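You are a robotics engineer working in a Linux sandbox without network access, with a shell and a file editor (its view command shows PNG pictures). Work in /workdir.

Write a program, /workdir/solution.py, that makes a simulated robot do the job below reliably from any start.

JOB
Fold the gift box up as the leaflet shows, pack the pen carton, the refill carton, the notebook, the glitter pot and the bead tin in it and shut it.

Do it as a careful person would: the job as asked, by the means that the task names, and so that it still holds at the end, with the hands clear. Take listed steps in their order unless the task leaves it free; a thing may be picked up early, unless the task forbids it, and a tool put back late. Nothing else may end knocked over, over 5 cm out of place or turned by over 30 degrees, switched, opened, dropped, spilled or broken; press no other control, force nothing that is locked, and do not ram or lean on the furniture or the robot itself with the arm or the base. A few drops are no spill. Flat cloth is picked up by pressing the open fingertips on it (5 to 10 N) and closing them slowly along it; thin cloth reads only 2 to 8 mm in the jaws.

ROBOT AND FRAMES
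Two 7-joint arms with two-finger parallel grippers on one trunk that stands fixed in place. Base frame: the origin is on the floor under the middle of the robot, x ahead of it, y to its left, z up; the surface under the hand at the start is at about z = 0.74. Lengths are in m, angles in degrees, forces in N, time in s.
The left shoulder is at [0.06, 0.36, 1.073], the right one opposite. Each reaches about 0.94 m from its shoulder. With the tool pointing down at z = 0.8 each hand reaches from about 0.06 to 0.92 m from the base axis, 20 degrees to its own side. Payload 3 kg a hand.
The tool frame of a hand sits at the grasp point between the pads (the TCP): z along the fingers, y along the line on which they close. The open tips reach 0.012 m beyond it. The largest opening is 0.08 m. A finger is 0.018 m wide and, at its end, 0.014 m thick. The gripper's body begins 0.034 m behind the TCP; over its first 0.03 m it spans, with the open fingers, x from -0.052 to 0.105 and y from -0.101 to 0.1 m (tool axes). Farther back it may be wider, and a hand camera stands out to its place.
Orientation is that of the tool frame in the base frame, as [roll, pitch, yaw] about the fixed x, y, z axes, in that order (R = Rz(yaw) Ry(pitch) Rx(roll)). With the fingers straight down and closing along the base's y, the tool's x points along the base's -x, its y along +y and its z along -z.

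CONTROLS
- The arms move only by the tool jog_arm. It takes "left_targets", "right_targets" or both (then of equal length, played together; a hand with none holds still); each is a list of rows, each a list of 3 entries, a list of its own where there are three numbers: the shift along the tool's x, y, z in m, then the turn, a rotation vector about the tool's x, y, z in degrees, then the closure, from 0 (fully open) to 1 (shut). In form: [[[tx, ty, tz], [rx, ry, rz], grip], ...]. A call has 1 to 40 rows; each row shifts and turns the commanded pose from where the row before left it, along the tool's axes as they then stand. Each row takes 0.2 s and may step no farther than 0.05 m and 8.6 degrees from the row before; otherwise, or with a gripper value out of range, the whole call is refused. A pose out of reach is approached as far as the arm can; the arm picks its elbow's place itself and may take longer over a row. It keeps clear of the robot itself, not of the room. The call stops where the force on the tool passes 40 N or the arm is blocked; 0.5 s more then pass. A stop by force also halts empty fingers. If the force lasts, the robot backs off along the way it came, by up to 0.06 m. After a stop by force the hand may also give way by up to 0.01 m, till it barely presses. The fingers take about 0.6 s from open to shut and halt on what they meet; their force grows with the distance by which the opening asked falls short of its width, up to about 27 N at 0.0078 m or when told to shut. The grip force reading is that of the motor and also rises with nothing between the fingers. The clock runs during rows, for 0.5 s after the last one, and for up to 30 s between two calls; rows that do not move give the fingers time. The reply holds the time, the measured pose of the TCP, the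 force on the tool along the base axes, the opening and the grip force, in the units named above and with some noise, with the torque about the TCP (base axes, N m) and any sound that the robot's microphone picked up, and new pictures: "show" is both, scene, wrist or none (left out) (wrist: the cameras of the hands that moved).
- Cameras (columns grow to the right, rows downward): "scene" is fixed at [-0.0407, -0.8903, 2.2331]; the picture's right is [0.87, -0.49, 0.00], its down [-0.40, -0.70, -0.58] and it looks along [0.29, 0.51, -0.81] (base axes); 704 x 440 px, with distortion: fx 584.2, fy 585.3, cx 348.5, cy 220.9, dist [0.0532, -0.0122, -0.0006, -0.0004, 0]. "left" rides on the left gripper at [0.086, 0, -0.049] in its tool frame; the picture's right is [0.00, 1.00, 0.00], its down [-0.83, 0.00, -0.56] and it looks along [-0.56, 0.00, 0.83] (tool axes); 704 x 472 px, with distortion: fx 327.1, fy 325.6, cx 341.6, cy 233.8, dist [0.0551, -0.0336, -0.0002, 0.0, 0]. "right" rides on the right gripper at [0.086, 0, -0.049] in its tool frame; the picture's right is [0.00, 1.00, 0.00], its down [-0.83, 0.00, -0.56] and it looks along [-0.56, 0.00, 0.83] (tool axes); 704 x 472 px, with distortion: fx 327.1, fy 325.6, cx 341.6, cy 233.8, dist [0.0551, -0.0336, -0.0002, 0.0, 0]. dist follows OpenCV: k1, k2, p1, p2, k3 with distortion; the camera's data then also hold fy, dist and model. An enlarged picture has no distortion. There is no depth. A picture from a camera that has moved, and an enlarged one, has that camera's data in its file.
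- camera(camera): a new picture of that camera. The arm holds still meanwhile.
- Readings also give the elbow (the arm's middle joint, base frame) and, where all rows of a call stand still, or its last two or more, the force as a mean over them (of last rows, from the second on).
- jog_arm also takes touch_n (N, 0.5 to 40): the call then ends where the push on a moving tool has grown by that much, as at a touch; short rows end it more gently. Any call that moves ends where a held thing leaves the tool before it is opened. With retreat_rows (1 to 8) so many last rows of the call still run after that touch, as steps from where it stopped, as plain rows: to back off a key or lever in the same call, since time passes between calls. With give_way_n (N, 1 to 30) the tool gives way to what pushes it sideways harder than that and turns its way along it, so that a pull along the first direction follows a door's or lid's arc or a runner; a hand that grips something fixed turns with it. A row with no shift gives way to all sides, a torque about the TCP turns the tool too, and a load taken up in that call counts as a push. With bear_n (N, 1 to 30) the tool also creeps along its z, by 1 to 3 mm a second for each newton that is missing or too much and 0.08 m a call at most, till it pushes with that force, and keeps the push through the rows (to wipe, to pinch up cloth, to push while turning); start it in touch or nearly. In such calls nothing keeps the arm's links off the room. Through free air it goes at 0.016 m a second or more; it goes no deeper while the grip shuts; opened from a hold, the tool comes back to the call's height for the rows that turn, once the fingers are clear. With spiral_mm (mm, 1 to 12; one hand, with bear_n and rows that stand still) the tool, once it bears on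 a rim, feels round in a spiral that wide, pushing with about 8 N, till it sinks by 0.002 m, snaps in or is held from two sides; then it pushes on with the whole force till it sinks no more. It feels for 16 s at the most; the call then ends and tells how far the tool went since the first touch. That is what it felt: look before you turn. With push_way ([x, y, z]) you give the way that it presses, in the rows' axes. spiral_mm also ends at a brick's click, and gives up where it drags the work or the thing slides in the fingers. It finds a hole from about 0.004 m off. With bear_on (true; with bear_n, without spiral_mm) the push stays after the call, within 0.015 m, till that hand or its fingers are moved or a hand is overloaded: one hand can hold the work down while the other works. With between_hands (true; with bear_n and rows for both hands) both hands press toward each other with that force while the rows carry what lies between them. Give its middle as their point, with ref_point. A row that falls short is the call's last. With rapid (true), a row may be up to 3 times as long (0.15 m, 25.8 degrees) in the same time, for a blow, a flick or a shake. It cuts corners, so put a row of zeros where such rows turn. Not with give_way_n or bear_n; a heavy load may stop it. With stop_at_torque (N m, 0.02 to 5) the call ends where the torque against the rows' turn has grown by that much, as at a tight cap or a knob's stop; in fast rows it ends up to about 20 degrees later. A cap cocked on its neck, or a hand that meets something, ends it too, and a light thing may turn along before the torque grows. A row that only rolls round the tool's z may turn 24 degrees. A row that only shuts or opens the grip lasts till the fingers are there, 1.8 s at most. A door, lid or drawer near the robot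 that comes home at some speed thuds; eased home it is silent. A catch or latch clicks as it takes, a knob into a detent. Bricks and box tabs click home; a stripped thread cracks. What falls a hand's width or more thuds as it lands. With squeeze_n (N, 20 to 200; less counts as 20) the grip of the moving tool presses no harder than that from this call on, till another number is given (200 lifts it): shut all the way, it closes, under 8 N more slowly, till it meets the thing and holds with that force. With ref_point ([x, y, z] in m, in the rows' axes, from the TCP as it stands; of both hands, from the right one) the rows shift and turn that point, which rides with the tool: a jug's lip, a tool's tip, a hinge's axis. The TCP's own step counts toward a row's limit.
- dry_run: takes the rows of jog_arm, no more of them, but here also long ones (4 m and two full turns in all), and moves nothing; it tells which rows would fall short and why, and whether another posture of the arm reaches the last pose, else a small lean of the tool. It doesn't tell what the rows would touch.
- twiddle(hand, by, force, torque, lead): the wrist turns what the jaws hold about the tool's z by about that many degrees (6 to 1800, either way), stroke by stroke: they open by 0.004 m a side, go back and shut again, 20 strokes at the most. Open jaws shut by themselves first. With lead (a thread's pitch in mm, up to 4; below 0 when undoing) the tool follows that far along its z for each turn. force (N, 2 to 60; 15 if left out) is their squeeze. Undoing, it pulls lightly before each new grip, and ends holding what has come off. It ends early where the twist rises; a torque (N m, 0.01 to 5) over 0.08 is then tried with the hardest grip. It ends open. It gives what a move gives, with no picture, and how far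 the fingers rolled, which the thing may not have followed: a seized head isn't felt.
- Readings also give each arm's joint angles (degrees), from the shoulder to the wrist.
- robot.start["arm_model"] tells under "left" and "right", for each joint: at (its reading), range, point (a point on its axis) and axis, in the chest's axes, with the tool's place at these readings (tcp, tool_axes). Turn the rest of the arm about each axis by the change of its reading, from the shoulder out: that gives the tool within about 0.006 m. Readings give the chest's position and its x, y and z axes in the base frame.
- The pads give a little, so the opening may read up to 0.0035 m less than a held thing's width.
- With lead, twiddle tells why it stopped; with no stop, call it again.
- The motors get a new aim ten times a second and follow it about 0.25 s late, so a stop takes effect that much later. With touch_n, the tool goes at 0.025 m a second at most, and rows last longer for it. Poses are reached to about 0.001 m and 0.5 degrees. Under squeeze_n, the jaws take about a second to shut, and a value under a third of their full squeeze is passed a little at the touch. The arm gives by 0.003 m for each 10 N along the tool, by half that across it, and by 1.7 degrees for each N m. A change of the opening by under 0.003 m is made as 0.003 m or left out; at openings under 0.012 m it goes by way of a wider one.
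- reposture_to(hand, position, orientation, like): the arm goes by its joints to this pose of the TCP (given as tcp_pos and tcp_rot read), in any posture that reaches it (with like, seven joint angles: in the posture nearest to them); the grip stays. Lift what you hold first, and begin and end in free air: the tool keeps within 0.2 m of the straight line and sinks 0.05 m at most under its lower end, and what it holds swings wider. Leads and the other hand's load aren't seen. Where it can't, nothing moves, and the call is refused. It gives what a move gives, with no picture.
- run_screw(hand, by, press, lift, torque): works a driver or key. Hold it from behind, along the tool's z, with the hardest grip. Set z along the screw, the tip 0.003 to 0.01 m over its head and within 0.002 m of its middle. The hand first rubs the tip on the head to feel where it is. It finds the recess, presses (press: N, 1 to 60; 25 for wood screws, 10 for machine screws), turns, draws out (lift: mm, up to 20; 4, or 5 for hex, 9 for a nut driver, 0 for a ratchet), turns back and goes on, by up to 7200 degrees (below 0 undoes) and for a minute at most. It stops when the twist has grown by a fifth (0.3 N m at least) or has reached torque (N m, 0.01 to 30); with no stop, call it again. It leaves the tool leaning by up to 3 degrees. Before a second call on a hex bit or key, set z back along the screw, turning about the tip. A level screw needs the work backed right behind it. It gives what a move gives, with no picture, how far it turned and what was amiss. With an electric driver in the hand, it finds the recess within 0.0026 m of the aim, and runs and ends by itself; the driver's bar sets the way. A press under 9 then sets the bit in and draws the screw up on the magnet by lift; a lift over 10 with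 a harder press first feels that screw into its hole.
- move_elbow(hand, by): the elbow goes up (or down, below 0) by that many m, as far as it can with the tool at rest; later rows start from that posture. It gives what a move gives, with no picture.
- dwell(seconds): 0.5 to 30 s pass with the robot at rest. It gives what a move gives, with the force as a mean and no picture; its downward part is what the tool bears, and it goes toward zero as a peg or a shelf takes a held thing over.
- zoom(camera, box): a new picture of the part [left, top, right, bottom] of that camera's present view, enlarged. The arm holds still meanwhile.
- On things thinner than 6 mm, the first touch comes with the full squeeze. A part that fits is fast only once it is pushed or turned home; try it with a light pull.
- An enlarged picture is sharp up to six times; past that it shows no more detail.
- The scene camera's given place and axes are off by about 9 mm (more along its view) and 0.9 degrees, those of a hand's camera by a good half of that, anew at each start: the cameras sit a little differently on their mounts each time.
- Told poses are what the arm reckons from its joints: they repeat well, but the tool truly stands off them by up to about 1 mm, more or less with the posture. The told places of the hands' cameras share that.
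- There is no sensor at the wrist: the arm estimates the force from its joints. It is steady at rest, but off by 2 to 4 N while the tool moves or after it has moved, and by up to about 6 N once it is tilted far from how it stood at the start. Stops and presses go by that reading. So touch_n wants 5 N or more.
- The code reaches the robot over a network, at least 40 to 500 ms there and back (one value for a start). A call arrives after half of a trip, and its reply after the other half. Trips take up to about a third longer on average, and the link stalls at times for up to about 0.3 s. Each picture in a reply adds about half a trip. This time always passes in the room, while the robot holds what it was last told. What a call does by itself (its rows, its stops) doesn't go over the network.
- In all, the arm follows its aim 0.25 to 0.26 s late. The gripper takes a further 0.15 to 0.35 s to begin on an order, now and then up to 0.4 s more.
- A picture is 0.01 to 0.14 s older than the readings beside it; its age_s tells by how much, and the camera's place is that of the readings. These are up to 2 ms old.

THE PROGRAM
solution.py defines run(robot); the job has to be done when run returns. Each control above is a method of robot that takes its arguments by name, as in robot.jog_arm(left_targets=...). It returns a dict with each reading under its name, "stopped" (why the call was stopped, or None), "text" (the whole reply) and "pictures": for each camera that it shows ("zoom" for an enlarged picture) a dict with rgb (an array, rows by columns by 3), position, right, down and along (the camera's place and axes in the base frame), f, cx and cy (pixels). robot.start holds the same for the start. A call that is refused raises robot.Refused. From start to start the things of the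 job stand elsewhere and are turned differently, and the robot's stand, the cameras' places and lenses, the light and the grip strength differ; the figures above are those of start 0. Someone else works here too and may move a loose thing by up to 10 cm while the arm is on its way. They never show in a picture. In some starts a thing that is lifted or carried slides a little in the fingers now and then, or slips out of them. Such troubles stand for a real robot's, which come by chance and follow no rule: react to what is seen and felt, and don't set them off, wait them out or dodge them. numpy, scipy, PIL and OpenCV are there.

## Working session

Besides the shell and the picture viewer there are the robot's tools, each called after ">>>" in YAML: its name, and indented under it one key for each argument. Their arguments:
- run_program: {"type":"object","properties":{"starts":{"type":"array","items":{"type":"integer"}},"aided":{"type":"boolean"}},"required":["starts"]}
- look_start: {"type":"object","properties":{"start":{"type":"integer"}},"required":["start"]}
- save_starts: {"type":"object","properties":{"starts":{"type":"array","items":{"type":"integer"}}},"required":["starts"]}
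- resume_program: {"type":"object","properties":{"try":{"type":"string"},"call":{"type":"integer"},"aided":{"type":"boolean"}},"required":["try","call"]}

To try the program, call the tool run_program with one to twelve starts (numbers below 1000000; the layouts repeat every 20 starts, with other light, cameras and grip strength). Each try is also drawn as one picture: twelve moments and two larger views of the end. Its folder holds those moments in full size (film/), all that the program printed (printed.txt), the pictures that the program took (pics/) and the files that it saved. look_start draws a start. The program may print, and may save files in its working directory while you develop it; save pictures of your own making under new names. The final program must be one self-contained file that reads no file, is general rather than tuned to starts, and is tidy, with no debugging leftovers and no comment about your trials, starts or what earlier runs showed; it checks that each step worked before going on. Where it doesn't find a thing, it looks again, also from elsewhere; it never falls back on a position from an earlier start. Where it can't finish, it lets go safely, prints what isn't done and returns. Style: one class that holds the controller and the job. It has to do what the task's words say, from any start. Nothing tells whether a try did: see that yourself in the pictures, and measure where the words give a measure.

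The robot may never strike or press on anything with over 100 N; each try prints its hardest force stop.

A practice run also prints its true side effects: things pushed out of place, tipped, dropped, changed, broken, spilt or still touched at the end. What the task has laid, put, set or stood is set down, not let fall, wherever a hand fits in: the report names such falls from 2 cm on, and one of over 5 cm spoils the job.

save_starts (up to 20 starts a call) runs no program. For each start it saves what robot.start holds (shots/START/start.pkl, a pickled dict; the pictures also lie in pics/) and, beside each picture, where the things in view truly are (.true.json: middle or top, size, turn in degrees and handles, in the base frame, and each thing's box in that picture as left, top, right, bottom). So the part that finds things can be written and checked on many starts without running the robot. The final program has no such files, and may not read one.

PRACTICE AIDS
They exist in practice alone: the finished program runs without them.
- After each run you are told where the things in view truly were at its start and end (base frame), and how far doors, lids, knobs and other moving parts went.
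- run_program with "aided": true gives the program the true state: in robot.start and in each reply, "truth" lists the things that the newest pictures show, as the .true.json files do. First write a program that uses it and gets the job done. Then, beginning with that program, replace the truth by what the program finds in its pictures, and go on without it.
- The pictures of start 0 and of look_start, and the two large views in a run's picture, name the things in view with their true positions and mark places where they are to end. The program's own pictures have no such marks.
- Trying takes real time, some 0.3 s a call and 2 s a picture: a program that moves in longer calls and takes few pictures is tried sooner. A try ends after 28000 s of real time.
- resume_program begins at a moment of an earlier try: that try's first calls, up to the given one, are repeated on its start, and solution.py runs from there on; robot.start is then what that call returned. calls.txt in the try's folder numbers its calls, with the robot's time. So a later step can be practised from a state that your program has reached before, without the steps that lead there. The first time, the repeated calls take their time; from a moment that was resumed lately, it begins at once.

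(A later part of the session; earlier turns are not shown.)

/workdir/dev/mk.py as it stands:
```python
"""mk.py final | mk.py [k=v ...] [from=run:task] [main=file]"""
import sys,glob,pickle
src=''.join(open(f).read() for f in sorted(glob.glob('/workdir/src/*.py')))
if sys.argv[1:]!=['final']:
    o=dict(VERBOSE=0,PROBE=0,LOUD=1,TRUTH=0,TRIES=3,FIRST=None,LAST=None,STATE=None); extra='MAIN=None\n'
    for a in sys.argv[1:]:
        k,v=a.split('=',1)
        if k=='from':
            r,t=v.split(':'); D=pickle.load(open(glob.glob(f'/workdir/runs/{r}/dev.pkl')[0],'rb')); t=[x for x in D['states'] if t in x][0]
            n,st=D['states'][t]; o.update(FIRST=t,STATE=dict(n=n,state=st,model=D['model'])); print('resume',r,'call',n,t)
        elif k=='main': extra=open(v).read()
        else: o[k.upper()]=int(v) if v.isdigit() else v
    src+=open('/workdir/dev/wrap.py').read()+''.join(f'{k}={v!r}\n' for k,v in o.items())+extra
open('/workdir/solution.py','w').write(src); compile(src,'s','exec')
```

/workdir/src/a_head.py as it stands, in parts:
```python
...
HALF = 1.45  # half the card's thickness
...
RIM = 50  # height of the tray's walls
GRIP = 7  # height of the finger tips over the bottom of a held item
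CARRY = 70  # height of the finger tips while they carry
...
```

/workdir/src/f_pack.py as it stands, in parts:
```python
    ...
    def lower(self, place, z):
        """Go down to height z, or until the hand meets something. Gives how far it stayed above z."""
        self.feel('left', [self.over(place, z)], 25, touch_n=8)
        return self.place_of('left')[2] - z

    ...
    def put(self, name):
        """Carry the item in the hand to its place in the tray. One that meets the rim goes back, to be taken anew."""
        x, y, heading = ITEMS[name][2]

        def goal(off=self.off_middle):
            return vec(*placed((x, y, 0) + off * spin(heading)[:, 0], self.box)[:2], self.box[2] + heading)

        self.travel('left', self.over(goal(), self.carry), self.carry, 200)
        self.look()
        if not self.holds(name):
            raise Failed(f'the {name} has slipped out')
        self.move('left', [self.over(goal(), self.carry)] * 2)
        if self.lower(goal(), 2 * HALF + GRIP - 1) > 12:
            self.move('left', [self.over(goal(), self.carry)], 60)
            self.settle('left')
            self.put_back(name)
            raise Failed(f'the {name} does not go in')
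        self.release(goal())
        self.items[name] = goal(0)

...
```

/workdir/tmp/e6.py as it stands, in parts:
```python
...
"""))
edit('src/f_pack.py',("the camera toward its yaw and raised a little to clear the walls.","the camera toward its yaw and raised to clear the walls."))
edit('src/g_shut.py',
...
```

>>> resume_program:
  try: "122_start152"
  call: 359
  aided: true

```text
start 152: the program ran to its end; ended at 663 s after 32 calls; force stops 0; side effects: none; picture: runs/127_start152/film.png
truly, at the start (base frame, m): gift box middle [0.646, -0.117, 0.741], turned 158.0 degrees; pen carton middle [0.649, 0.305, 0.768], turned 91.0 degrees; gift box inside top [0.645, -0.118, 0.743], turned 158.0 degrees; refill carton middle [0.706, 0.298, 0.766], turned 94.0 degrees; notebook middle [0.801, 0.265, 0.766], turned 97.0 degrees; glitter pot middle [0.771, 0.357, 0.767], turned 93.0 degrees; bead tin middle [0.846, 0.361, 0.767], turned 93.0 degrees; order board middle [0.754, 0.311, 0.749], turned 93.0 degrees; gift box right side middle [0.539, -0.073, 0.741], turned to 0.0 degrees (shut 90.0, open 0.0); gift box right back ear middle [0.493, -0.184, 0.741], turned to 0.0 degrees (shut 90.0, open 0.0); gift box right front ear middle [0.585, 0.04, 0.741], turned to -0.0 degrees (shut 90.0, open 0.0); gift box right lid wing middle [0.457, -0.298, 0.741], turned to 0.0 degrees (shut 90.0, open 0.0); gift box back wall middle [0.6, -0.228, 0.741], turned to -0.0 degrees (shut 90.0, open 0.0); gift box front wall middle [0.691, -0.005, 0.741], turned to -0.0 degrees (shut 90.0, open 0.0); gift box wall top middle [0.702, 0.02, 0.741], turned to -0.0 degrees (shut 90.0, open 0.0)
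truly, at the end (base frame, m): gift box middle [0.58, -0.018, 0.741], turned -179.0 degrees; pen carton middle [0.515, -0.024, 0.753], turned 91.0 degrees; gift box inside top [0.58, -0.02, 0.743], turned -179.0 degrees; refill carton middle [0.632, 0.067, 0.802], turned 90.0 degrees; gift box lid flap middle [0.585, -0.286, 0.908], turned to 66.7 degrees (shut 90.0, open 0.0); gift box wall top middle [0.579, 0.075, 0.79], turned to 87.7 degrees (shut 90.0, open 0.0); gift box left side middle [0.672, -0.017, 0.766], turned to 89.3 degrees (shut 90.0, open 0.0); gift box inner wall middle [0.579, 0.071, 0.766], turned to 91.4 degrees (shut 90.0, open 0.0); gift box front wall middle [0.579, 0.079, 0.766], turned to 89.4 degrees (shut 90.0, open 0.0); gift box lid middle [0.584, -0.223, 0.829], turned to 6.2 degrees (shut 90.0, open 0.0); gift box right lid wing middle [0.497, -0.215, 0.845], turned to 90.9 degrees (shut 90.0, open 0.0); gift box left back ear middle [0.647, -0.111, 0.766], turned to 89.2 degrees (shut 90.0, open 0.0); gift box left lid wing middle [0.671, -0.212, 0.845], turned to 90.5 degrees (shut 90.0, open 0.0); gift box right side middle [0.489, -0.02, 0.766], turned to 89.6 degrees (shut 90.0, open 0.0); gift box back wall middle [0.582, -0.135, 0.755], turned to 34.8 degrees (shut 90.0, open 0.0); gift box right back ear middle [0.517, -0.113, 0.766], turned to 88.8 degrees (shut 90.0, open 0.0)
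truly, parts that move: gift box right side turns from 90 (shut) to 0 (open) degrees: 0 at the start, 0 to 89.6 on the way, 89.6 at the end; gift box right back ear turns from 90 (shut) to 0 (open) degrees: 0 at the start, 0 to 89 on the way, 88.8 at the end; gift box right front ear turns from 90 (shut) to 0 (open) degrees: -0 at the start, -0 to -0 on the way, -0 at the end; gift box right lid wing turns from 90 (shut) to 0 (open) degrees: 0 at the start, 0 to 91 on the way, 90.9 at the end; gift box back wall turns from 90 (shut) to 0 (open) degrees: -0 at the start, -0 to 37 on the way, 34.8 at the end; gift box front wall turns from 90 (shut) to 0 (open) degrees: -0 at the start, -0 to 89.4 on the way, 89.4 at the end; gift box wall top turns from 90 (shut) to 0 (open) degrees: -0 at the start, -0 to 87.8 on the way, 87.7 at the end; gift box lid flap turns from 90 (shut) to 0 (open) degrees: 66.8 at the start, 66.7 to 66.8 on the way, 66.7 at the end
rim (array([643. ,  59.4,  70.8]), array([637.7,  44.2,  70.8])) (array([640.,  25., 784.]), 87, 0)
rim (array([637.8,  60.2,  90. ]), array([637.8,  46.2,  90. ])) (array([640.,  25., 784.]), 87, 0)
held True 16.099999999999998 21.1
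FAILED the refill carton does not go in (array([633.,  67., 802.]), 90, 0)
rim (array([667. ,  62.3, 177.8]), array([640.8,  63.3, 177.8])) (array([632.,  67., 802.]), 90, 0)
rim None (array([632.,  67., 802.]), 90, 0)
k (most recent call last):
  File "solution.py", line 1646, in run
    try: (MAIN or Dev.run)(d)
         ~~~~~~~~~~~~~~~~~^^^
  File "solution.py", line 1703, in MAIN
    print('FAILED',e,tr(d,n)); d.back_off(); d.take_off_rim(n); d.pack(n); print('packed',tr(d,n))
                                             ~~~~~~~~~~~~~~^^^
  File "solution.py", line 1339, in take_off_rim
    raise Failed(f'the {name} does not come off the rim')
<run_path>.Failed: the refill carton does not come off the rim

end 168 MB 32 663 rt 58
```

```bash
cd /workdir && python3 - <<'E'
p='src/f_pack.py'; s=open(p).read()
a="""        if self.lower(goal(), 2 * HALF + GRIP - 1) > 12:
"""
b="""        if self.lower(goal(), 2 * HALF + GRIP - 1) > (12 if self.carry == CARRY else RIM):
"""
assert a in s; open(p,'w').write(s.replace(a,b))
E
grep -n "^RIM\|^GRIP\|^CARRY\|RIM =\|GRIP,\|carton'" src/a_head.py; python3 tmp/mk_roll.py tmp/b_pk.py
```

```text
30:    'pen carton': ((148, 24, 20), (250, 305), (-47, -2, 90)),
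31:    'refill carton': ((118, 22, 17), (195, 235), (48, -2, 90)),
38:RIM = 50  # height of the tray's walls
39:GRIP = 7  # height of the finger tips over the bottom of a held item
40:CARRY = 70  # height of the finger tips while they carry
```

>>> resume_program:
  try: "122_start152"
  call: 359
  aided: true

```text
start 152: the program ran to its end; ended at 655 s after 29 calls; force stops 0; side effects: refill carton was let fall 2 cm into its place; picture: runs/128_start152/film.png
truly, at the start (base frame, m): gift box middle [0.646, -0.117, 0.741], turned 158.0 degrees; pen carton middle [0.649, 0.305, 0.768], turned 91.0 degrees; gift box inside top [0.645, -0.118, 0.743], turned 158.0 degrees; refill carton middle [0.706, 0.298, 0.766], turned 94.0 degrees; notebook middle [0.801, 0.265, 0.766], turned 97.0 degrees; glitter pot middle [0.771, 0.357, 0.767], turned 93.0 degrees; bead tin middle [0.846, 0.361, 0.767], turned 93.0 degrees; order board middle [0.754, 0.311, 0.749], turned 93.0 degrees; gift box right side middle [0.539, -0.073, 0.741], turned to 0.0 degrees (shut 90.0, open 0.0); gift box right back ear middle [0.493, -0.184, 0.741], turned to 0.0 degrees (shut 90.0, open 0.0); gift box right front ear middle [0.585, 0.04, 0.741], turned to -0.0 degrees (shut 90.0, open 0.0); gift box right lid wing middle [0.457, -0.298, 0.741], turned to 0.0 degrees (shut 90.0, open 0.0); gift box back wall middle [0.6, -0.228, 0.741], turned to -0.0 degrees (shut 90.0, open 0.0); gift box front wall middle [0.691, -0.005, 0.741], turned to -0.0 degrees (shut 90.0, open 0.0); gift box wall top middle [0.702, 0.02, 0.741], turned to -0.0 degrees (shut 90.0, open 0.0)
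truly, at the end (base frame, m): gift box middle [0.575, -0.042, 0.741], turned 177.0 degrees; pen carton middle [0.511, -0.041, 0.753], turned 87.0 degrees; gift box inside top [0.575, -0.044, 0.743], turned 177.0 degrees; refill carton middle [0.637, -0.052, 0.751], turned 88.0 degrees; notebook middle [0.801, 0.265, 0.766], turned 97.0 degrees; bead tin middle [0.846, 0.361, 0.767], turned 93.0 degrees; gift box lid flap middle [0.562, -0.307, 0.911], turned to 66.8 degrees (shut 90.0, open 0.0); gift box wall top middle [0.58, 0.052, 0.79], turned to 87.8 degrees (shut 90.0, open 0.0); gift box lid middle [0.565, -0.245, 0.831], turned to 6.0 degrees (shut 90.0, open 0.0); gift box inner wall middle [0.58, 0.048, 0.766], turned to 91.4 degrees (shut 90.0, open 0.0); gift box front wall middle [0.58, 0.055, 0.766], turned to 89.4 degrees (shut 90.0, open 0.0); gift box left lid wing middle [0.652, -0.239, 0.847], turned to 90.5 degrees (shut 90.0, open 0.0); gift box right lid wing middle [0.479, -0.231, 0.847], turned to 91.0 degrees (shut 90.0, open 0.0); gift box right side middle [0.484, -0.037, 0.766], turned to 89.6 degrees (shut 90.0, open 0.0); gift box left side middle [0.667, -0.046, 0.766], turned to 89.3 degrees (shut 90.0, open 0.0); gift box back wall middle [0.569, -0.158, 0.756], turned to 35.9 degrees (shut 90.0, open 0.0)
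truly, parts that move: gift box right side turns from 90 (shut) to 0 (open) degrees: 0 at the start, 0 to 89.6 on the way, 89.6 at the end; gift box right back ear turns from 90 (shut) to 0 (open) degrees: 0 at the start, 0 to 89 on the way, 89 at the end; gift box right front ear turns from 90 (shut) to 0 (open) degrees: -0 at the start, -0 to -0 on the way, -0 at the end; gift box right lid wing turns from 90 (shut) to 0 (open) degrees: 0 at the start, 0 to 91 on the way, 91 at the end; gift box back wall turns from 90 (shut) to 0 (open) degrees: -0 at the start, -0 to 37 on the way, 35.9 at the end; gift box front wall turns from 90 (shut) to 0 (open) degrees: -0 at the start, -0 to 89.4 on the way, 89.4 at the end; gift box wall top turns from 90 (shut) to 0 (open) degrees: -0 at the start, -0 to 87.8 on the way, 87.8 at the end; gift box lid flap turns from 90 (shut) to 0 (open) degrees: 66.8 at the start, 66.8 to 66.8 on the way, 66.8 at the end
rim (array([642.6,  59.2,  70.9]), array([637.4,  44.1,  70.9])) (array([640.,  25., 784.]), 87, 0)
rim (array([638.3,  59.2,  90. ]), array([638.3,  46.2,  90. ])) (array([640.,  25., 784.]), 87, 0)
held True 14.95 21.1
packed (array([637., -52., 751.]), 88, 0) [ 59.9 -11.2   0. ]
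None None None
end 171 MB 29 655 rt 59
```

```bash
cd /workdir && python3 dev/mk.py final && awk 'length>120' solution.py | wc -l && cp solution.py tmp/final4.py && python3 -m pyflakes solution.py 2>&1 | head; python3 -c "import ast;ast.parse(open('solution.py').read())"
```

```text
0
python3.13: No module named pyflakes
```

>>> run_program:
  starts: [203,206,192,195,199,190,191,194,197,198,200,201]

```text
start 203: the program ran to its end; ended at 775 s after 414 calls; force stops 0; side effects: none; picture: runs/129_start203/film.png
truly, at the start (base frame, m): gift box middle [0.533, -0.169, 0.741], turned 174.0 degrees; pen carton middle [0.501, 0.206, 0.768], turned 99.0 degrees; gift box inside top [0.533, -0.171, 0.743], turned 174.0 degrees; refill carton middle [0.559, 0.207, 0.766], turned 102.0 degrees; notebook middle [0.657, 0.188, 0.766], turned 105.0 degrees; glitter pot middle [0.615, 0.275, 0.767], turned 101.0 degrees; bead tin middle [0.688, 0.289, 0.767], turned 101.0 degrees; gift box left side middle [0.648, -0.181, 0.741], turned to 0.0 degrees (shut 90.0, open 0.0); gift box front wall middle [0.545, -0.049, 0.741], turned to -0.0 degrees (shut 90.0, open 0.0); gift box left front ear middle [0.66, -0.059, 0.741], turned to -0.0 degrees (shut 90.0, open 0.0); gift box wall top middle [0.547, -0.022, 0.741], turned to -0.0 degrees (shut 90.0, open 0.0); gift box inner wall middle [0.55, 0.005, 0.741], turned to 0.0 degrees (shut 90.0, open 0.0); gift box right side middle [0.418, -0.158, 0.741], turned to 0.0 degrees (shut 90.0, open 0.0); gift box back wall middle [0.521, -0.29, 0.741], turned to -0.0 degrees (shut 90.0, open 0.0); gift box left back ear middle [0.636, -0.3, 0.741], turned to 0.0 degrees (shut 90.0, open 0.0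); gift box right front ear middle [0.43, -0.036, 0.741], turned to -0.0 degrees (shut 90.0, open 0.0)
truly, at the end (base frame, m): gift box middle [0.522, -0.097, 0.741], turned 177.0 degrees; gift box wall top middle [0.526, -0.003, 0.79], turned to 88.5 degrees (shut 90.0, open 0.0); gift box front wall middle [0.527, 0.0, 0.766], turned to 89.4 degrees (shut 90.0, open 0.0); gift box inner wall middle [0.526, -0.007, 0.766], turned to 90.7 degrees (shut 90.0, open 0.0); gift box lid flap middle [0.526, -0.011, 0.77], turned to 87.0 degrees (shut 90.0, open 0.0); order board middle [0.604, 0.227, 0.749], turned 101.0 degrees; gift box lid middle [0.522, -0.104, 0.79], turned to 92.6 degrees (shut 90.0, open 0.0); gift box left lid wing middle [0.609, -0.104, 0.771], turned to 89.2 degrees (shut 90.0, open 0.0); gift box left side middle [0.614, -0.101, 0.766], turned to 89.2 degrees (shut 90.0, open 0.0); gift box right lid wing middle [0.435, -0.097, 0.771], turned to 89.7 degrees (shut 90.0, open 0.0); gift box right side middle [0.431, -0.092, 0.766], turned to 89.5 degrees (shut 90.0, open 0.0); gift box back wall middle [0.518, -0.194, 0.766], turned to 87.4 degrees (shut 90.0, open 0.0); gift box leaflet middle [0.845, -0.171, 0.873], turned -92.0 degrees
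truly, parts that move: gift box left side turns from 90 (shut) to 0 (open) degrees: 0 at the start, 0 to 146.1 on the way, 89.2 at the end; gift box front wall turns from 90 (shut) to 0 (open) degrees: -0 at the start, -0 to 89.5 on the way, 89.4 at the end; gift box left front ear turns from 90 (shut) to 0 (open) degrees: -0 at the start, -27.4 to 154.6 on the way, 89.6 at the end; gift box wall top turns from 90 (shut) to 0 (open) degrees: -0 at the start, -0 to 90.1 on the way, 88.5 at the end; gift box inner wall turns from 90 (shut) to 0 (open) degrees: 0 at the start, 0 to 102.5 on the way, 90.7 at the end; gift box right side turns from 90 (shut) to 0 (open) degrees: 0 at the start, 0 to 146.7 on the way, 89.5 at the end; gift box back wall turns from 90 (shut) to 0 (open) degrees: -0 at the start, -0.2 to 90.5 on the way, 87.4 at the end; gift box left back ear turns from 90 (shut) to 0 (open) degrees: 0 at the start, -27.4 to 155.9 on the way, 89.4 at the end
The box is folded, packed and shut.

start 206: the program ran to its end; ended at 1027 s after 481 calls; force stops 0; side effects: none; picture: runs/129_start206/film.png
truly, at the start (base frame, m): gift box middle [0.492, -0.172, 0.741], turned -164.0 degrees; pen carton middle [0.641, 0.163, 0.768], turned -160.0 degrees; gift box inside top [0.493, -0.174, 0.743], turned -164.0 degrees; refill carton middle [0.628, 0.22, 0.766], turned -157.0 degrees; notebook middle [0.628, 0.32, 0.766], turned -154.0 degrees; glitter pot middle [0.552, 0.262, 0.767], turned -158.0 degrees; bead tin middle [0.523, 0.331, 0.767], turned -158.0 degrees; gift box left side middle [0.603, -0.14, 0.741], turned to 0.0 degrees (shut 90.0, open 0.0); gift box left back ear middle [0.636, -0.256, 0.741], turned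 to 0.0 degrees (shut 90.0, open 0.0); gift box leaflet middle [0.902, -0.042, 0.873], turned -92.0 degrees; gift box left front ear middle [0.57, -0.023, 0.741], turned to -0.0 degrees (shut 90.0, open 0.0); gift box back wall middle [0.525, -0.288, 0.741], turned to -0.0 degrees (shut 90.0, open 0.0); gift box left lid wing middle [0.66, -0.373, 0.741], turned to 0.0 degrees (shut 90.0, open 0.0); order board middle [0.601, 0.26, 0.749], turned -158.0 degrees; gift box front wall middle [0.459, -0.056, 0.741], turned to -0.0 degrees (shut 90.0, open 0.0); gift box wall top middle [0.451, -0.03, 0.741], turned to -0.0 degrees (shut 90.0, open 0.0)
truly, at the end (base frame, m): gift box middle [0.487, -0.097, 0.741], turned 179.0 degrees; gift box wall top middle [0.488, -0.003, 0.79], turned to 87.5 degrees (shut 90.0, open 0.0); gift box front wall middle [0.488, 0.0, 0.766], turned to 89.4 degrees (shut 90.0, open 0.0); gift box inner wall middle [0.488, -0.007, 0.766], turned to 91.7 degrees (shut 90.0, open 0.0); gift box lid flap middle [0.488, -0.011, 0.77], turned to 87.0 degrees (shut 90.0, open 0.0); gift box lid middle [0.487, -0.104, 0.79], turned to 92.6 degrees (shut 90.0, open 0.0); order board middle [0.601, 0.26, 0.749], turned -158.0 degrees; gift box left lid wing middle [0.574, -0.102, 0.771], turned to 89.7 degrees (shut 90.0, open 0.0); gift box right lid wing middle [0.4, -0.099, 0.771], turned to 88.4 degrees (shut 90.0, open 0.0); gift box right side middle [0.395, -0.096, 0.766], turned to 89.2 degrees (shut 90.0, open 0.0); gift box left side middle [0.579, -0.098, 0.766], turned to 89.2 degrees (shut 90.0, open 0.0); gift box back wall middle [0.486, -0.194, 0.766], turned to 87.3 degrees (shut 90.0, open 0.0); gift box leaflet middle [0.902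, -0.042, 0.873], turned -92.0 degrees
truly, parts that move: gift box left side turns from 90 (shut) to 0 (open) degrees: 0 at the start, 0 to 146.6 on the way, 89.2 at the end; gift box left back ear turns from 90 (shut) to 0 (open) degrees: 0 at the start, -27.9 to 154.5 on the way, 89.4 at the end; gift box left front ear turns from 90 (shut) to 0 (open) degrees: -0 at the start, -27.9 to 153 on the way, 89.6 at the end; gift box back wall turns from 90 (shut) to 0 (open) degrees: -0 at the start, -0.2 to 90.5 on the way, 87.3 at the end; gift box left lid wing turns from 90 (shut) to 0 (open) degrees: 0 at the start, 0 to 153.8 on the way, 89.7 at the end; gift box front wall turns from 90 (shut) to 0 (open) degrees: -0 at the start, -0 to 89.8 on the way, 89.4 at the end; gift box wall top turns from 90 (shut) to 0 (open) degrees: -0 at the start, -0 to 89 on the way, 87.5 at the end; gift box right side turns from 90 (shut) to 0 (open) degrees: 0 at the start, 0 to 145.4 on the way, 89.2 at the end
The box is folded, packed and shut.

start 192: the program ran to its end; ended at 832 s after 429 calls; force stops 0; side effects: none; picture: runs/129_start192/film.png
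truly, at the start (base frame, m): gift box middle [0.646, -0.117, 0.741], turned 158.0 degrees; pen carton middle [0.649, 0.305, 0.768], turned 91.0 degrees; gift box inside top [0.645, -0.118, 0.743], turned 158.0 degrees; refill carton middle [0.706, 0.298, 0.766], turned 94.0 degrees; notebook middle [0.801, 0.265, 0.766], turned 97.0 degrees; glitter pot middle [0.771, 0.357, 0.767], turned 93.0 degrees; bead tin middle [0.846, 0.361, 0.767], turned 93.0 degrees; gift box left side middle [0.753, -0.161, 0.741], turned to 0.0 degrees (shut 90.0, open 0.0); gift box back wall middle [0.6, -0.228, 0.741], turned to -0.0 degrees (shut 90.0, open 0.0); gift box front wall middle [0.691, -0.005, 0.741], turned to -0.0 degrees (shut 90.0, open 0.0); gift box right side middle [0.539, -0.073, 0.741], turned to 0.0 degrees (shut 90.0, open 0.0); gift box left back ear middle [0.707, -0.272, 0.741], turned to 0.0 degrees (shut 90.0, open 0.0); gift box wall top middle [0.702, 0.02, 0.741], turned to -0.0 degrees (shut 90.0, open 0.0); gift box left front ear middle [0.799, -0.047, 0.741], turned to -0.0 degrees (shut 90.0, open 0.0); gift box inner wall middle [0.712, 0.045, 0.741], turned to 0.0 degrees (shut 90.0, open 0.0); gift box right back ear middle [0.493, -0.184, 0.741], turned to 0.0 degrees (shut 90.0, open 0.0)
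truly, at the end (base frame, m): gift box middle [0.574, -0.043, 0.741], turned 176.0 degrees; gift box wall top middle [0.58, 0.05, 0.79], turned to 87.7 degrees (shut 90.0, open 0.0); gift box front wall middle [0.58, 0.054, 0.766], turned to 89.4 degrees (shut 90.0, open 0.0); gift box lid flap middle [0.579, 0.042, 0.77], turned to 87.0 degrees (shut 90.0, open 0.0); gift box lid middle [0.573, -0.05, 0.79], turned to 92.6 degrees (shut 90.0, open 0.0); gift box left lid wing middle [0.66, -0.053, 0.771], turned to 89.2 degrees (shut 90.0, open 0.0); gift box left side middle [0.665, -0.049, 0.766], turned to 89.2 degrees (shut 90.0, open 0.0); gift box right lid wing middle [0.486, -0.041, 0.771], turned to 89.4 degrees (shut 90.0, open 0.0); gift box right side middle [0.482, -0.037, 0.766], turned to 89.2 degrees (shut 90.0, open 0.0); order board middle [0.754, 0.311, 0.749], turned 93.0 degrees; gift box back wall middle [0.567, -0.14, 0.766], turned to 87.4 degrees (shut 90.0, open 0.0); gift box leaflet middle [0.952, -0.07, 0.873], turned -84.0 degrees
truly, parts that move: gift box left side turns from 90 (shut) to 0 (open) degrees: 0 at the start, 0 to 146.2 on the way, 89.2 at the end; gift box back wall turns from 90 (shut) to 0 (open) degrees: -0 at the start, -0.2 to 90.5 on the way, 87.4 at the end; gift box front wall turns from 90 (shut) to 0 (open) degrees: -0 at the start, -0 to 89.7 on the way, 89.4 at the end; gift box right side turns from 90 (shut) to 0 (open) degrees: 0 at the start, 0 to 144.2 on the way, 89.2 at the end; gift box left back ear turns from 90 (shut) to 0 (open) degrees: 0 at the start, -27.9 to 152.4 on the way, 89.4 at the end; gift box wall top turns from 90 (shut) to 0 (open) degrees: -0 at the start, -0 to 89 on the way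, 87.7 at the end; gift box left front ear turns from 90 (shut) to 0 (open) degrees: -0 at the start, -27.9 to 153.6 on the way, 89.6 at the end; gift box inner wall turns from 90 (shut) to 0 (open) degrees: 0 at the start, 0 to 108.8 on the way, 91.5 at the end
The box is folded, packed and shut.

start 195: the program ran to its end; ended at 833 s after 483 calls; force stops 0; side effects: none; picture: runs/129_start195/film.png
truly, at the start (base frame, m): gift box middle [0.41, -0.128, 0.741], turned -168.0 degrees; pen carton middle [0.436, 0.179, 0.768], turned 97.0 degrees; gift box inside top [0.41, -0.13, 0.743], turned -168.0 degrees; refill carton middle [0.494, 0.178, 0.766], turned 99.0 degrees; notebook middle [0.591, 0.154, 0.766], turned 103.0 degrees; glitter pot middle [0.552, 0.243, 0.767], turned 99.0 degrees; bead tin middle [0.627, 0.254, 0.767], turned 99.0 degrees; gift box leaflet middle [0.697, -0.218, 0.873], turned -85.0 degrees; gift box left back ear middle [0.548, -0.222, 0.741], turned to 0.0 degrees (shut 90.0, open 0.0); gift box left side middle [0.523, -0.104, 0.741], turned to 0.0 degrees (shut 90.0, open 0.0); gift box back wall middle [0.435, -0.246, 0.741], turned to -0.0 degrees (shut 90.0, open 0.0); gift box left lid wing middle [0.562, -0.341, 0.741], turned to 0.0 degrees (shut 90.0, open 0.0); gift box left front ear middle [0.498, 0.016, 0.741], turned to -0.0 degrees (shut 90.0, open 0.0); gift box lid middle [0.458, -0.359, 0.741], turned to 0.0 degrees (shut 90.0, open 0.0); gift box front wall middle [0.386, -0.01, 0.741], turned to -0.0 degrees (shut 90.0, open 0.0); order board middle [0.54, 0.195, 0.749], turned 99.0 degrees
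truly, at the end (base frame, m): gift box middle [0.391, -0.134, 0.741], turned 178.0 degrees; gift box wall top middle [0.395, -0.041, 0.79], turned to 88.6 degrees (shut 90.0, open 0.0); gift box front wall middle [0.395, -0.037, 0.766], turned to 89.4 degrees (shut 90.0, open 0.0); gift box lid flap middle [0.394, -0.049, 0.77], turned to 87.0 degrees (shut 90.0, open 0.0); gift box lid middle [0.391, -0.141, 0.789], turned to 92.6 degrees (shut 90.0, open 0.0); order board middle [0.54, 0.195, 0.749], turned 99.0 degrees; gift box right lid wing middle [0.304, -0.135, 0.771], turned to 88.8 degrees (shut 90.0, open 0.0); gift box left lid wing middle [0.478, -0.141, 0.771], turned to 89.4 degrees (shut 90.0, open 0.0); gift box right side middle [0.299, -0.131, 0.766], turned to 89.5 degrees (shut 90.0, open 0.0); gift box left side middle [0.483, -0.138, 0.766], turned to 89.2 degrees (shut 90.0, open 0.0); gift box back wall middle [0.387, -0.232, 0.766], turned to 87.3 degrees (shut 90.0, open 0.0); gift box leaflet middle [0.697, -0.218, 0.873], turned -85.0 degrees
truly, parts that move: gift box left back ear turns from 90 (shut) to 0 (open) degrees: 0 at the start, -27.3 to 153.2 on the way, 89.4 at the end; gift box left side turns from 90 (shut) to 0 (open) degrees: 0 at the start, 0 to 146 on the way, 89.2 at the end; gift box back wall turns from 90 (shut) to 0 (open) degrees: -0 at the start, -0.3 to 90.5 on the way, 87.3 at the end; gift box left lid wing turns from 90 (shut) to 0 (open) degrees: 0 at the start, 0 to 154.1 on the way, 89.4 at the end; gift box left front ear turns from 90 (shut) to 0 (open) degrees: -0 at the start, -27.4 to 152.3 on the way, 89.6 at the end; gift box lid turns from 90 (shut) to 0 (open) degrees: 0 at the start, -0.1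 to 92.6 on the way, 92.6 at the end; gift box front wall turns from 90 (shut) to 0 (open) degrees: -0 at the start, -0 to 89.5 on the way, 89.4 at the end; gift box inner wall turns from 90 (shut) to 0 (open) degrees: 0 at the start, 0 to 102.5 on the way, 90.6 at the end
The box is folded, packed and shut.

start 199: the program ran to its end; ended at 900 s after 541 calls; force stops 1, the hardest at 40 N; side effects: none; picture: runs/129_start199/film.png
truly, at the start (base frame, m): gift box middle [0.36, -0.163, 0.741], turned -174.0 degrees; pen carton middle [0.435, 0.169, 0.768], turned 96.0 degrees; gift box inside top [0.36, -0.165, 0.743], turned -174.0 degrees; refill carton middle [0.493, 0.167, 0.766], turned 99.0 degrees; notebook middle [0.591, 0.142, 0.766], turned 102.0 degrees; glitter pot middle [0.553, 0.231, 0.767], turned 98.0 degrees; bead tin middle [0.627, 0.242, 0.767], turned 98.0 degrees; gift box leaflet middle [0.701, -0.287, 0.873], turned -84.0 degrees; order board middle [0.539, 0.184, 0.749], turned 98.0 degrees; gift box left side middle [0.475, -0.151, 0.741], turned to 0.0 degrees (shut 90.0, open 0.0); gift box left back ear middle [0.487, -0.271, 0.741], turned to 0.0 degrees (shut 90.0, open 0.0); gift box left front ear middle [0.462, -0.029, 0.741], turned to -0.0 degrees (shut 90.0, open 0.0); gift box left lid wing middle [0.489, -0.39, 0.741], turned to 0.0 degrees (shut 90.0, open 0.0); gift box back wall middle [0.372, -0.283, 0.741], turned to -0.0 degrees (shut 90.0, open 0.0); gift box front wall middle [0.347, -0.043, 0.741], turned to -0.0 degrees (shut 90.0, open 0.0); gift box lid middle [0.384, -0.398, 0.741], turned to 0.0 degrees (shut 90.0, open 0.0)
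truly, at the end (base frame, m): gift box middle [0.386, -0.15, 0.741], turned 178.0 degrees; gift box wall top middle [0.389, -0.056, 0.79], turned to 88.4 degrees (shut 90.0, open 0.0); gift box front wall middle [0.389, -0.053, 0.766], turned to 89.4 degrees (shut 90.0, open 0.0); gift box inner wall middle [0.389, -0.06, 0.766], turned to 90.7 degrees (shut 90.0, open 0.0); gift box lid flap middle [0.389, -0.065, 0.77], turned to 87.0 degrees (shut 90.0, open 0.0); gift box lid middle [0.386, -0.157, 0.789], turned to 92.6 degrees (shut 90.0, open 0.0); gift box right lid wing middle [0.298, -0.151, 0.771], turned to 87.8 degrees (shut 90.0, open 0.0); gift box left lid wing middle [0.473, -0.157, 0.771], turned to 90.5 degrees (shut 90.0, open 0.0); gift box right side middle [0.294, -0.147, 0.766], turned to 89.6 degrees (shut 90.0, open 0.0); gift box left side middle [0.478, -0.153, 0.766], turned to 89.2 degrees (shut 90.0, open 0.0); order board middle [0.539, 0.184, 0.749], turned 98.0 degrees; gift box back wall middle [0.383, -0.248, 0.766], turned to 87.4 degrees (shut 90.0, open 0.0); gift box leaflet middle [0.701, -0.287, 0.873], turned -84.0 degrees
truly, parts that move: gift box left side turns from 90 (shut) to 0 (open) degrees: 0 at the start, 0 to 146.1 on the way, 89.2 at the end; gift box left back ear turns from 90 (shut) to 0 (open) degrees: 0 at the start, -27.5 to 151.8 on the way, 89.4 at the end; gift box left front ear turns from 90 (shut) to 0 (open) degrees: -0 at the start, -27.6 to 152.4 on the way, 89.6 at the end; gift box left lid wing turns from 90 (shut) to 0 (open) degrees: 0 at the start, 0 to 156.1 on the way, 90.5 at the end; gift box back wall turns from 90 (shut) to 0 (open) degrees: -0 at the start, -0.2 to 90.5 on the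 way, 87.4 at the end; gift box front wall turns from 90 (shut) to 0 (open) degrees: -0 at the start, -0 to 89.5 on the way, 89.4 at the end; gift box lid turns from 90 (shut) to 0 (open) degrees: 0 at the start, -0.1 to 92.6 on the way, 92.6 at the end; gift box inner wall turns from 90 (shut) to 0 (open) degrees: 0 at the start, 0 to 105.6 on the way, 90.7 at the end
Could not fold the far side: stopped in row 5 (left hand): the force on the tool passed its limit at 40 N (the readings are from after the stop); the commanded pose is now the measured one.
The box is folded, packed and shut.

start 190: the program ran to its end; ended at 764 s after 424 calls; force stops 0; side effects: none; picture: runs/129_start190/film.png
truly, at the start (base frame, m): gift box middle [0.577, -0.201, 0.741], turned 178.0 degrees; pen carton middle [0.607, 0.142, 0.768], turned -171.0 degrees; gift box inside top [0.576, -0.203, 0.743], turned 178.0 degrees; refill carton middle [0.606, 0.2, 0.766], turned -168.0 degrees; notebook middle [0.625, 0.298, 0.766], turned -165.0 degrees; glitter pot middle [0.539, 0.256, 0.767], turned -169.0 degrees; bead tin middle [0.524, 0.329, 0.767], turned -169.0 degrees; order board middle [0.587, 0.245, 0.749], turned -169.0 degrees; gift box left side middle [0.692, -0.205, 0.741], turned to 0.0 degrees (shut 90.0, open 0.0); gift box front wall middle [0.581, -0.08, 0.741], turned to -0.0 degrees (shut 90.0, open 0.0); gift box back wall middle [0.572, -0.322, 0.741], turned to -0.0 degrees (shut 90.0, open 0.0); gift box left front ear middle [0.696, -0.083, 0.741], turned to -0.0 degrees (shut 90.0, open 0.0); gift box wall top middle [0.582, -0.053, 0.741], turned to -0.0 degrees (shut 90.0, open 0.0); gift box left back ear middle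 [0.688, -0.325, 0.741], turned to 0.0 degrees (shut 90.0, open 0.0); gift box right side middle [0.461, -0.197, 0.741], turned to 0.0 degrees (shut 90.0, open 0.0); gift box inner wall middle [0.583, -0.026, 0.741], turned to 0.0 degrees (shut 90.0, open 0.0)
truly, at the end (base frame, m): gift box middle [0.576, -0.064, 0.741], turned 178.0 degrees; gift box wall top middle [0.579, 0.029, 0.79], turned to 89.2 degrees (shut 90.0, open 0.0); gift box front wall middle [0.579, 0.033, 0.766], turned to 89.4 degrees (shut 90.0, open 0.0); gift box inner wall middle [0.579, 0.025, 0.766], turned to 90.0 degrees (shut 90.0, open 0.0); gift box lid flap middle [0.579, 0.021, 0.77], turned to 87.0 degrees (shut 90.0, open 0.0); order board middle [0.587, 0.245, 0.749], turned -169.0 degrees; gift box lid middle [0.575, -0.071, 0.789], turned to 92.6 degrees (shut 90.0, open 0.0); gift box right lid wing middle [0.488, -0.065, 0.771], turned to 89.5 degrees (shut 90.0, open 0.0); gift box right side middle [0.484, -0.061, 0.766], turned to 89.4 degrees (shut 90.0, open 0.0); gift box left side middle [0.667, -0.068, 0.766], turned to 89.3 degrees (shut 90.0, open 0.0); gift box back wall middle [0.572, -0.162, 0.766], turned to 87.4 degrees (shut 90.0, open 0.0); gift box leaflet middle [0.902, -0.201, 0.873], turned -90.0 degrees
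truly, parts that move: gift box left side turns from 90 (shut) to 0 (open) degrees: 0 at the start, 0 to 146.6 on the way, 89.3 at the end; gift box front wall turns from 90 (shut) to 0 (open) degrees: -0 at the start, -0 to 89.5 on the way, 89.4 at the end; gift box back wall turns from 90 (shut) to 0 (open) degrees: -0 at the start, -0.5 to 90.5 on the way, 87.4 at the end; gift box left front ear turns from 90 (shut) to 0 (open) degrees: -0 at the start, -27.9 to 153.7 on the way, 89.6 at the end; gift box wall top turns from 90 (shut) to 0 (open) degrees: -0 at the start, -0 to 90.1 on the way, 89.2 at the end; gift box left back ear turns from 90 (shut) to 0 (open) degrees: 0 at the start, -27.9 to 154.6 on the way, 89.4 at the end; gift box right side turns from 90 (shut) to 0 (open) degrees: 0 at the start, 0 to 145.4 on the way, 89.4 at the end; gift box inner wall turns from 90 (shut) to 0 (open) degrees: 0 at the start, 0 to 101.4 on the way, 90 at the end
The box is folded, packed and shut.

start 191: the program ran to its end; ended at 720 s after 355 calls; force stops 0; side effects: none; picture: runs/129_start191/film.png
truly, at the start (base frame, m): gift box middle [0.559, -0.073, 0.741], turned -169.0 degrees; pen carton middle [0.821, 0.299, 0.768], turned -127.0 degrees; gift box inside top [0.559, -0.075, 0.743], turned -169.0 degrees; refill carton middle [0.78, 0.339, 0.766], turned -124.0 degrees; notebook middle [0.726, 0.423, 0.766], turned -121.0 degrees; glitter pot middle [0.693, 0.333, 0.767], turned -125.0 degrees; bead tin middle [0.632, 0.376, 0.767], turned -125.0 degrees; gift box left side middle [0.673, -0.052, 0.741], turned to 0.0 degrees (shut 90.0, open 0.0); gift box left front ear middle [0.65, 0.068, 0.741], turned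 to -0.0 degrees (shut 90.0, open 0.0); gift box leaflet middle [0.876, -0.053, 0.873], turned -96.0 degrees; gift box front wall middle [0.536, 0.045, 0.741], turned to -0.0 degrees (shut 90.0, open 0.0); gift box wall top middle [0.531, 0.072, 0.741], turned to -0.0 degrees (shut 90.0, open 0.0); gift box inner wall middle [0.526, 0.099, 0.741], turned to 0.0 degrees (shut 90.0, open 0.0); gift box left back ear middle [0.695, -0.17, 0.741], turned to 0.0 degrees (shut 90.0, open 0.0); gift box back wall middle [0.581, -0.192, 0.741], turned to -0.0 degrees (shut 90.0, open 0.0); gift box right side middle [0.445, -0.095, 0.741], turned to 0.0 degrees (shut 90.0, open 0.0)
truly, at the end (base frame, m): gift box middle [0.584, -0.013, 0.741], turned 179.0 degrees; pen carton middle [0.821, 0.299, 0.768], turned -127.0 degrees; gift box inside top [0.584, -0.014, 0.743], turned 179.0 degrees; refill carton middle [0.78, 0.339, 0.766], turned -124.0 degrees; notebook middle [0.726, 0.423, 0.766], turned -121.0 degrees; glitter pot middle [0.693, 0.333, 0.767], turned -125.0 degrees; bead tin middle [0.632, 0.376, 0.767], turned -125.0 degrees; gift box lid flap middle [0.581, -0.277, 0.912], turned to 65.3 degrees (shut 90.0, open 0.0); gift box lid middle [0.581, -0.215, 0.832], turned to 4.3 degrees (shut 90.0, open 0.0); gift box left lid wing middle [0.668, -0.206, 0.848], turned to 92.4 degrees (shut 90.0, open 0.0); gift box right lid wing middle [0.494, -0.204, 0.848], turned to 88.5 degrees (shut 90.0, open 0.0); gift box back wall middle [0.582, -0.128, 0.756], turned to 37.8 degrees (shut 90.0, open 0.0); gift box left back ear middle [0.647, -0.107, 0.766], turned to 89.1 degrees (shut 90.0, open 0.0); gift box right back ear middle [0.518, -0.105, 0.766],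 turned to 89.7 degrees (shut 90.0, open 0.0); gift box right front ear middle [0.523, 0.082, 0.766], turned to 89.6 degrees (shut 90.0, open 0.0); gift box right side middle [0.492, -0.011, 0.766], turned to 89.4 degrees (shut 90.0, open 0.0)
truly, parts that move: gift box left side turns from 90 (shut) to 0 (open) degrees: 0 at the start, 0 to 146.7 on the way, 89.5 at the end; gift box left front ear turns from 90 (shut) to 0 (open) degrees: -0 at the start, -27.9 to 154 on the way, 89.6 at the end; gift box front wall turns from 90 (shut) to 0 (open) degrees: -0 at the start, -0 to 90 on the way, 89.5 at the end; gift box wall top turns from 90 (shut) to 0 (open) degrees: -0 at the start, -0 to 83 on the way, 82.2 at the end; gift box inner wall turns from 90 (shut) to 0 (open) degrees: 0 at the start, 0 to 110.5 on the way, 96.9 at the end; gift box left back ear turns from 90 (shut) to 0 (open) degrees: 0 at the start, -27.9 to 153.4 on the way, 89.1 at the end; gift box back wall turns from 90 (shut) to 0 (open) degrees: -0 at the start, -0.2 to 37.8 on the way, 37.8 at the end; gift box right side turns from 90 (shut) to 0 (open) degrees: 0 at the start, 0 to 145.1 on the way, 89.4 at the end
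Could not pack the pen carton: the pen carton is not to be seen.
Could not pack the pen carton: the pen carton is not to be seen.
Could not pack the pen carton: the pen carton is not to be seen.
Could not pack the pen carton: the pen carton is not to be seen.
Could not pack the pen carton: the pen carton is not to be seen.
Not done: pack the pen carton, pack the refill carton, pack the notebook, pack the glitter pot, pack the bead tin, check the order, shut the lid.

start 194: the program ran to its end; ended at 957 s after 510 calls; force stops 0; side effects: none; picture: runs/129_start194/film.png
truly, at the start (base frame, m): gift box middle [0.666, -0.146, 0.741], turned 171.0 degrees; pen carton middle [0.605, 0.249, 0.768], turned 88.0 degrees; gift box inside top [0.666, -0.148, 0.743], turned 171.0 degrees; refill carton middle [0.662, 0.239, 0.766], turned 91.0 degrees; notebook middle [0.755, 0.201, 0.766], turned 94.0 degrees; glitter pot middle [0.73, 0.294, 0.767], turned 90.0 degrees; bead tin middle [0.805, 0.294, 0.767], turned 90.0 degrees; order board middle [0.71, 0.249, 0.749], turned 90.0 degrees; gift box back wall middle [0.647, -0.265, 0.741], turned to -0.0 degrees (shut 90.0, open 0.0); gift box right back ear middle [0.533, -0.246, 0.741], turned to 0.0 degrees (shut 90.0, open 0.0); gift box right side middle [0.552, -0.127, 0.741], turned to 0.0 degrees (shut 90.0, open 0.0); gift box left back ear middle [0.761, -0.283, 0.741], turned to 0.0 degrees (shut 90.0, open 0.0); gift box lid middle [0.628, -0.379, 0.741], turned to 0.0 degrees (shut 90.0, open 0.0); gift box left side middle [0.78, -0.165, 0.741], turned to 0.0 degrees (shut 90.0, open 0.0); gift box right lid wing middle [0.523, -0.365, 0.741], turned to 0.0 degrees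 (shut 90.0, open 0.0); gift box right front ear middle [0.572, -0.006, 0.741], turned to -0.0 degrees (shut 90.0, open 0.0)
truly, at the end (base frame, m): gift box wall top middle [0.59, 0.083, 0.79], turned to 83.7 degrees (shut 90.0, open 0.0); gift box front wall middle [0.59, 0.086, 0.766], turned to 89.4 degrees (shut 90.0, open 0.0); gift box inner wall middle [0.59, 0.079, 0.767], turned to 95.4 degrees (shut 90.0, open 0.0); gift box lid flap middle [0.59, 0.074, 0.77], turned to 87.1 degrees (shut 90.0, open 0.0); order board middle [0.71, 0.249, 0.749], turned 90.0 degrees; gift box lid middle [0.588, -0.018, 0.79], turned to 92.5 degrees (shut 90.0, open 0.0); gift box left lid wing middle [0.674, -0.017, 0.771], turned to 90.7 degrees (shut 90.0, open 0.0); gift box right lid wing middle [0.501, -0.013, 0.771], turned to 90.5 degrees (shut 90.0, open 0.0); gift box left side middle [0.68, -0.013, 0.766], turned to 89.2 degrees (shut 90.0, open 0.0); gift box right side middle [0.496, -0.009, 0.766], turned to 89.2 degrees (shut 90.0, open 0.0); gift box back wall middle [0.585, -0.109, 0.766], turned to 87.4 degrees (shut 90.0, open 0.0)
truly, parts that move: gift box back wall turns from 90 (shut) to 0 (open) degrees: -0 at the start, -0.2 to 90.5 on the way, 87.4 at the end; gift box right back ear turns from 90 (shut) to 0 (open) degrees: 0 at the start, -24.8 to 151.4 on the way, 89.4 at the end; gift box right side turns from 90 (shut) to 0 (open) degrees: 0 at the start, 0 to 145.1 on the way, 89.2 at the end; gift box left back ear turns from 90 (shut) to 0 (open) degrees: 0 at the start, -27.9 to 156.1 on the way, 89.4 at the end; gift box lid turns from 90 (shut) to 0 (open) degrees: 0 at the start, -0.3 to 92.5 on the way, 92.5 at the end; gift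 box left side turns from 90 (shut) to 0 (open) degrees: 0 at the start, 0 to 146.6 on the way, 89.2 at the end; gift box right lid wing turns from 90 (shut) to 0 (open) degrees: 0 at the start, 0 to 155.3 on the way, 90.5 at the end; gift box right front ear turns from 90 (shut) to 0 (open) degrees: -0 at the start, -24.8 to 151.9 on the way, 89.6 at the end
The box is folded, packed and shut.

start 197: the program ran to its end; ended at 825 s after 410 calls; force stops 0; side effects: none; picture: runs/129_start197/film.png
truly, at the start (base frame, m): gift box middle [0.554, -0.162, 0.741], turned -163.0 degrees; pen carton middle [0.458, 0.183, 0.768], turned 160.0 degrees; gift box inside top [0.554, -0.163, 0.743], turned -163.0 degrees; refill carton middle [0.485, 0.234, 0.766], turned 163.0 degrees; notebook middle [0.55, 0.31, 0.766], turned 166.0 degrees; glitter pot middle [0.454, 0.315, 0.767], turned 162.0 degrees; bead tin middle [0.477, 0.387, 0.767], turned 162.0 degrees; order board middle [0.491, 0.282, 0.749], turned 162.0 degrees; gift box wall top middle [0.511, -0.02, 0.741], turned to -0.0 degrees (shut 90.0, open 0.0); gift box front wall middle [0.519, -0.046, 0.741], turned to -0.0 degrees (shut 90.0, open 0.0); gift box inner wall middle [0.503, 0.006, 0.741], turned to 0.0 degrees (shut 90.0, open 0.0); gift box right front ear middle [0.408, -0.078, 0.741], turned to -0.0 degrees (shut 90.0, open 0.0); gift box left front ear middle [0.629, -0.011, 0.741], turned to -0.0 degrees (shut 90.0, open 0.0); gift box right side middle [0.443, -0.195, 0.741], turned to 0.0 degrees (shut 90.0, open 0.0); gift box left side middle [0.664, -0.128, 0.741], turned to 0.0 degrees (shut 90.0, open 0.0); gift box back wall middle [0.588, -0.277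, 0.741], turned to -0.0 degrees (shut 90.0, open 0.0)
truly, at the end (base frame, m): gift box middle [0.522, -0.104, 0.741], turned 174.0 degrees; gift box wall top middle [0.531, -0.011, 0.79], turned to 89.4 degrees (shut 90.0, open 0.0); gift box front wall middle [0.532, -0.008, 0.766], turned to 89.4 degrees (shut 90.0, open 0.0); gift box inner wall middle [0.531, -0.015, 0.766], turned to 89.7 degrees (shut 90.0, open 0.0); gift box lid flap middle [0.53, -0.02, 0.77], turned to 86.9 degrees (shut 90.0, open 0.0); gift box lid middle [0.521, -0.112, 0.789], turned to 92.6 degrees (shut 90.0, open 0.0); order board middle [0.491, 0.282, 0.749], turned 162.0 degrees; gift box left lid wing middle [0.608, -0.117, 0.771], turned to 89.9 degrees (shut 90.0, open 0.0); gift box right lid wing middle [0.434, -0.099, 0.771], turned to 88.5 degrees (shut 90.0, open 0.0); gift box left side middle [0.613, -0.114, 0.766], turned to 89.2 degrees (shut 90.0, open 0.0); gift box right side middle [0.43, -0.095, 0.766], turned to 89.2 degrees (shut 90.0, open 0.0); gift box back wall middle [0.512, -0.202, 0.766], turned to 87.4 degrees (shut 90.0, open 0.0); gift box leaflet middle [0.862, -0.061, 0.873], turned -83.0 degrees
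truly, parts that move: gift box wall top turns from 90 (shut) to 0 (open) degrees: -0 at the start, -0 to 91.3 on the way, 89.4 at the end; gift box front wall turns from 90 (shut) to 0 (open) degrees: -0 at the start, -0 to 89.5 on the way, 89.4 at the end; gift box inner wall turns from 90 (shut) to 0 (open) degrees: 0 at the start, 0 to 101.1 on the way, 89.7 at the end; gift box right front ear turns from 90 (shut) to 0 (open) degrees: -0 at the start, -27.9 to 154.7 on the way, 89.6 at the end; gift box left front ear turns from 90 (shut) to 0 (open) degrees: -0 at the start, -27.9 to 154.3 on the way, 89.6 at the end; gift box right side turns from 90 (shut) to 0 (open) degrees: 0 at the start, 0 to 146.4 on the way, 89.2 at the end; gift box left side turns from 90 (shut) to 0 (open) degrees: 0 at the start, 0 to 146.6 on the way, 89.2 at the end; gift box back wall turns from 90 (shut) to 0 (open) degrees: -0 at the start, -0.2 to 90.5 on the way, 87.4 at the end
The box is folded, packed and shut.

start 198: the program ran to its end; ended at 1054 s after 490 calls; force stops 0; side effects: none; picture: runs/129_start198/film.png
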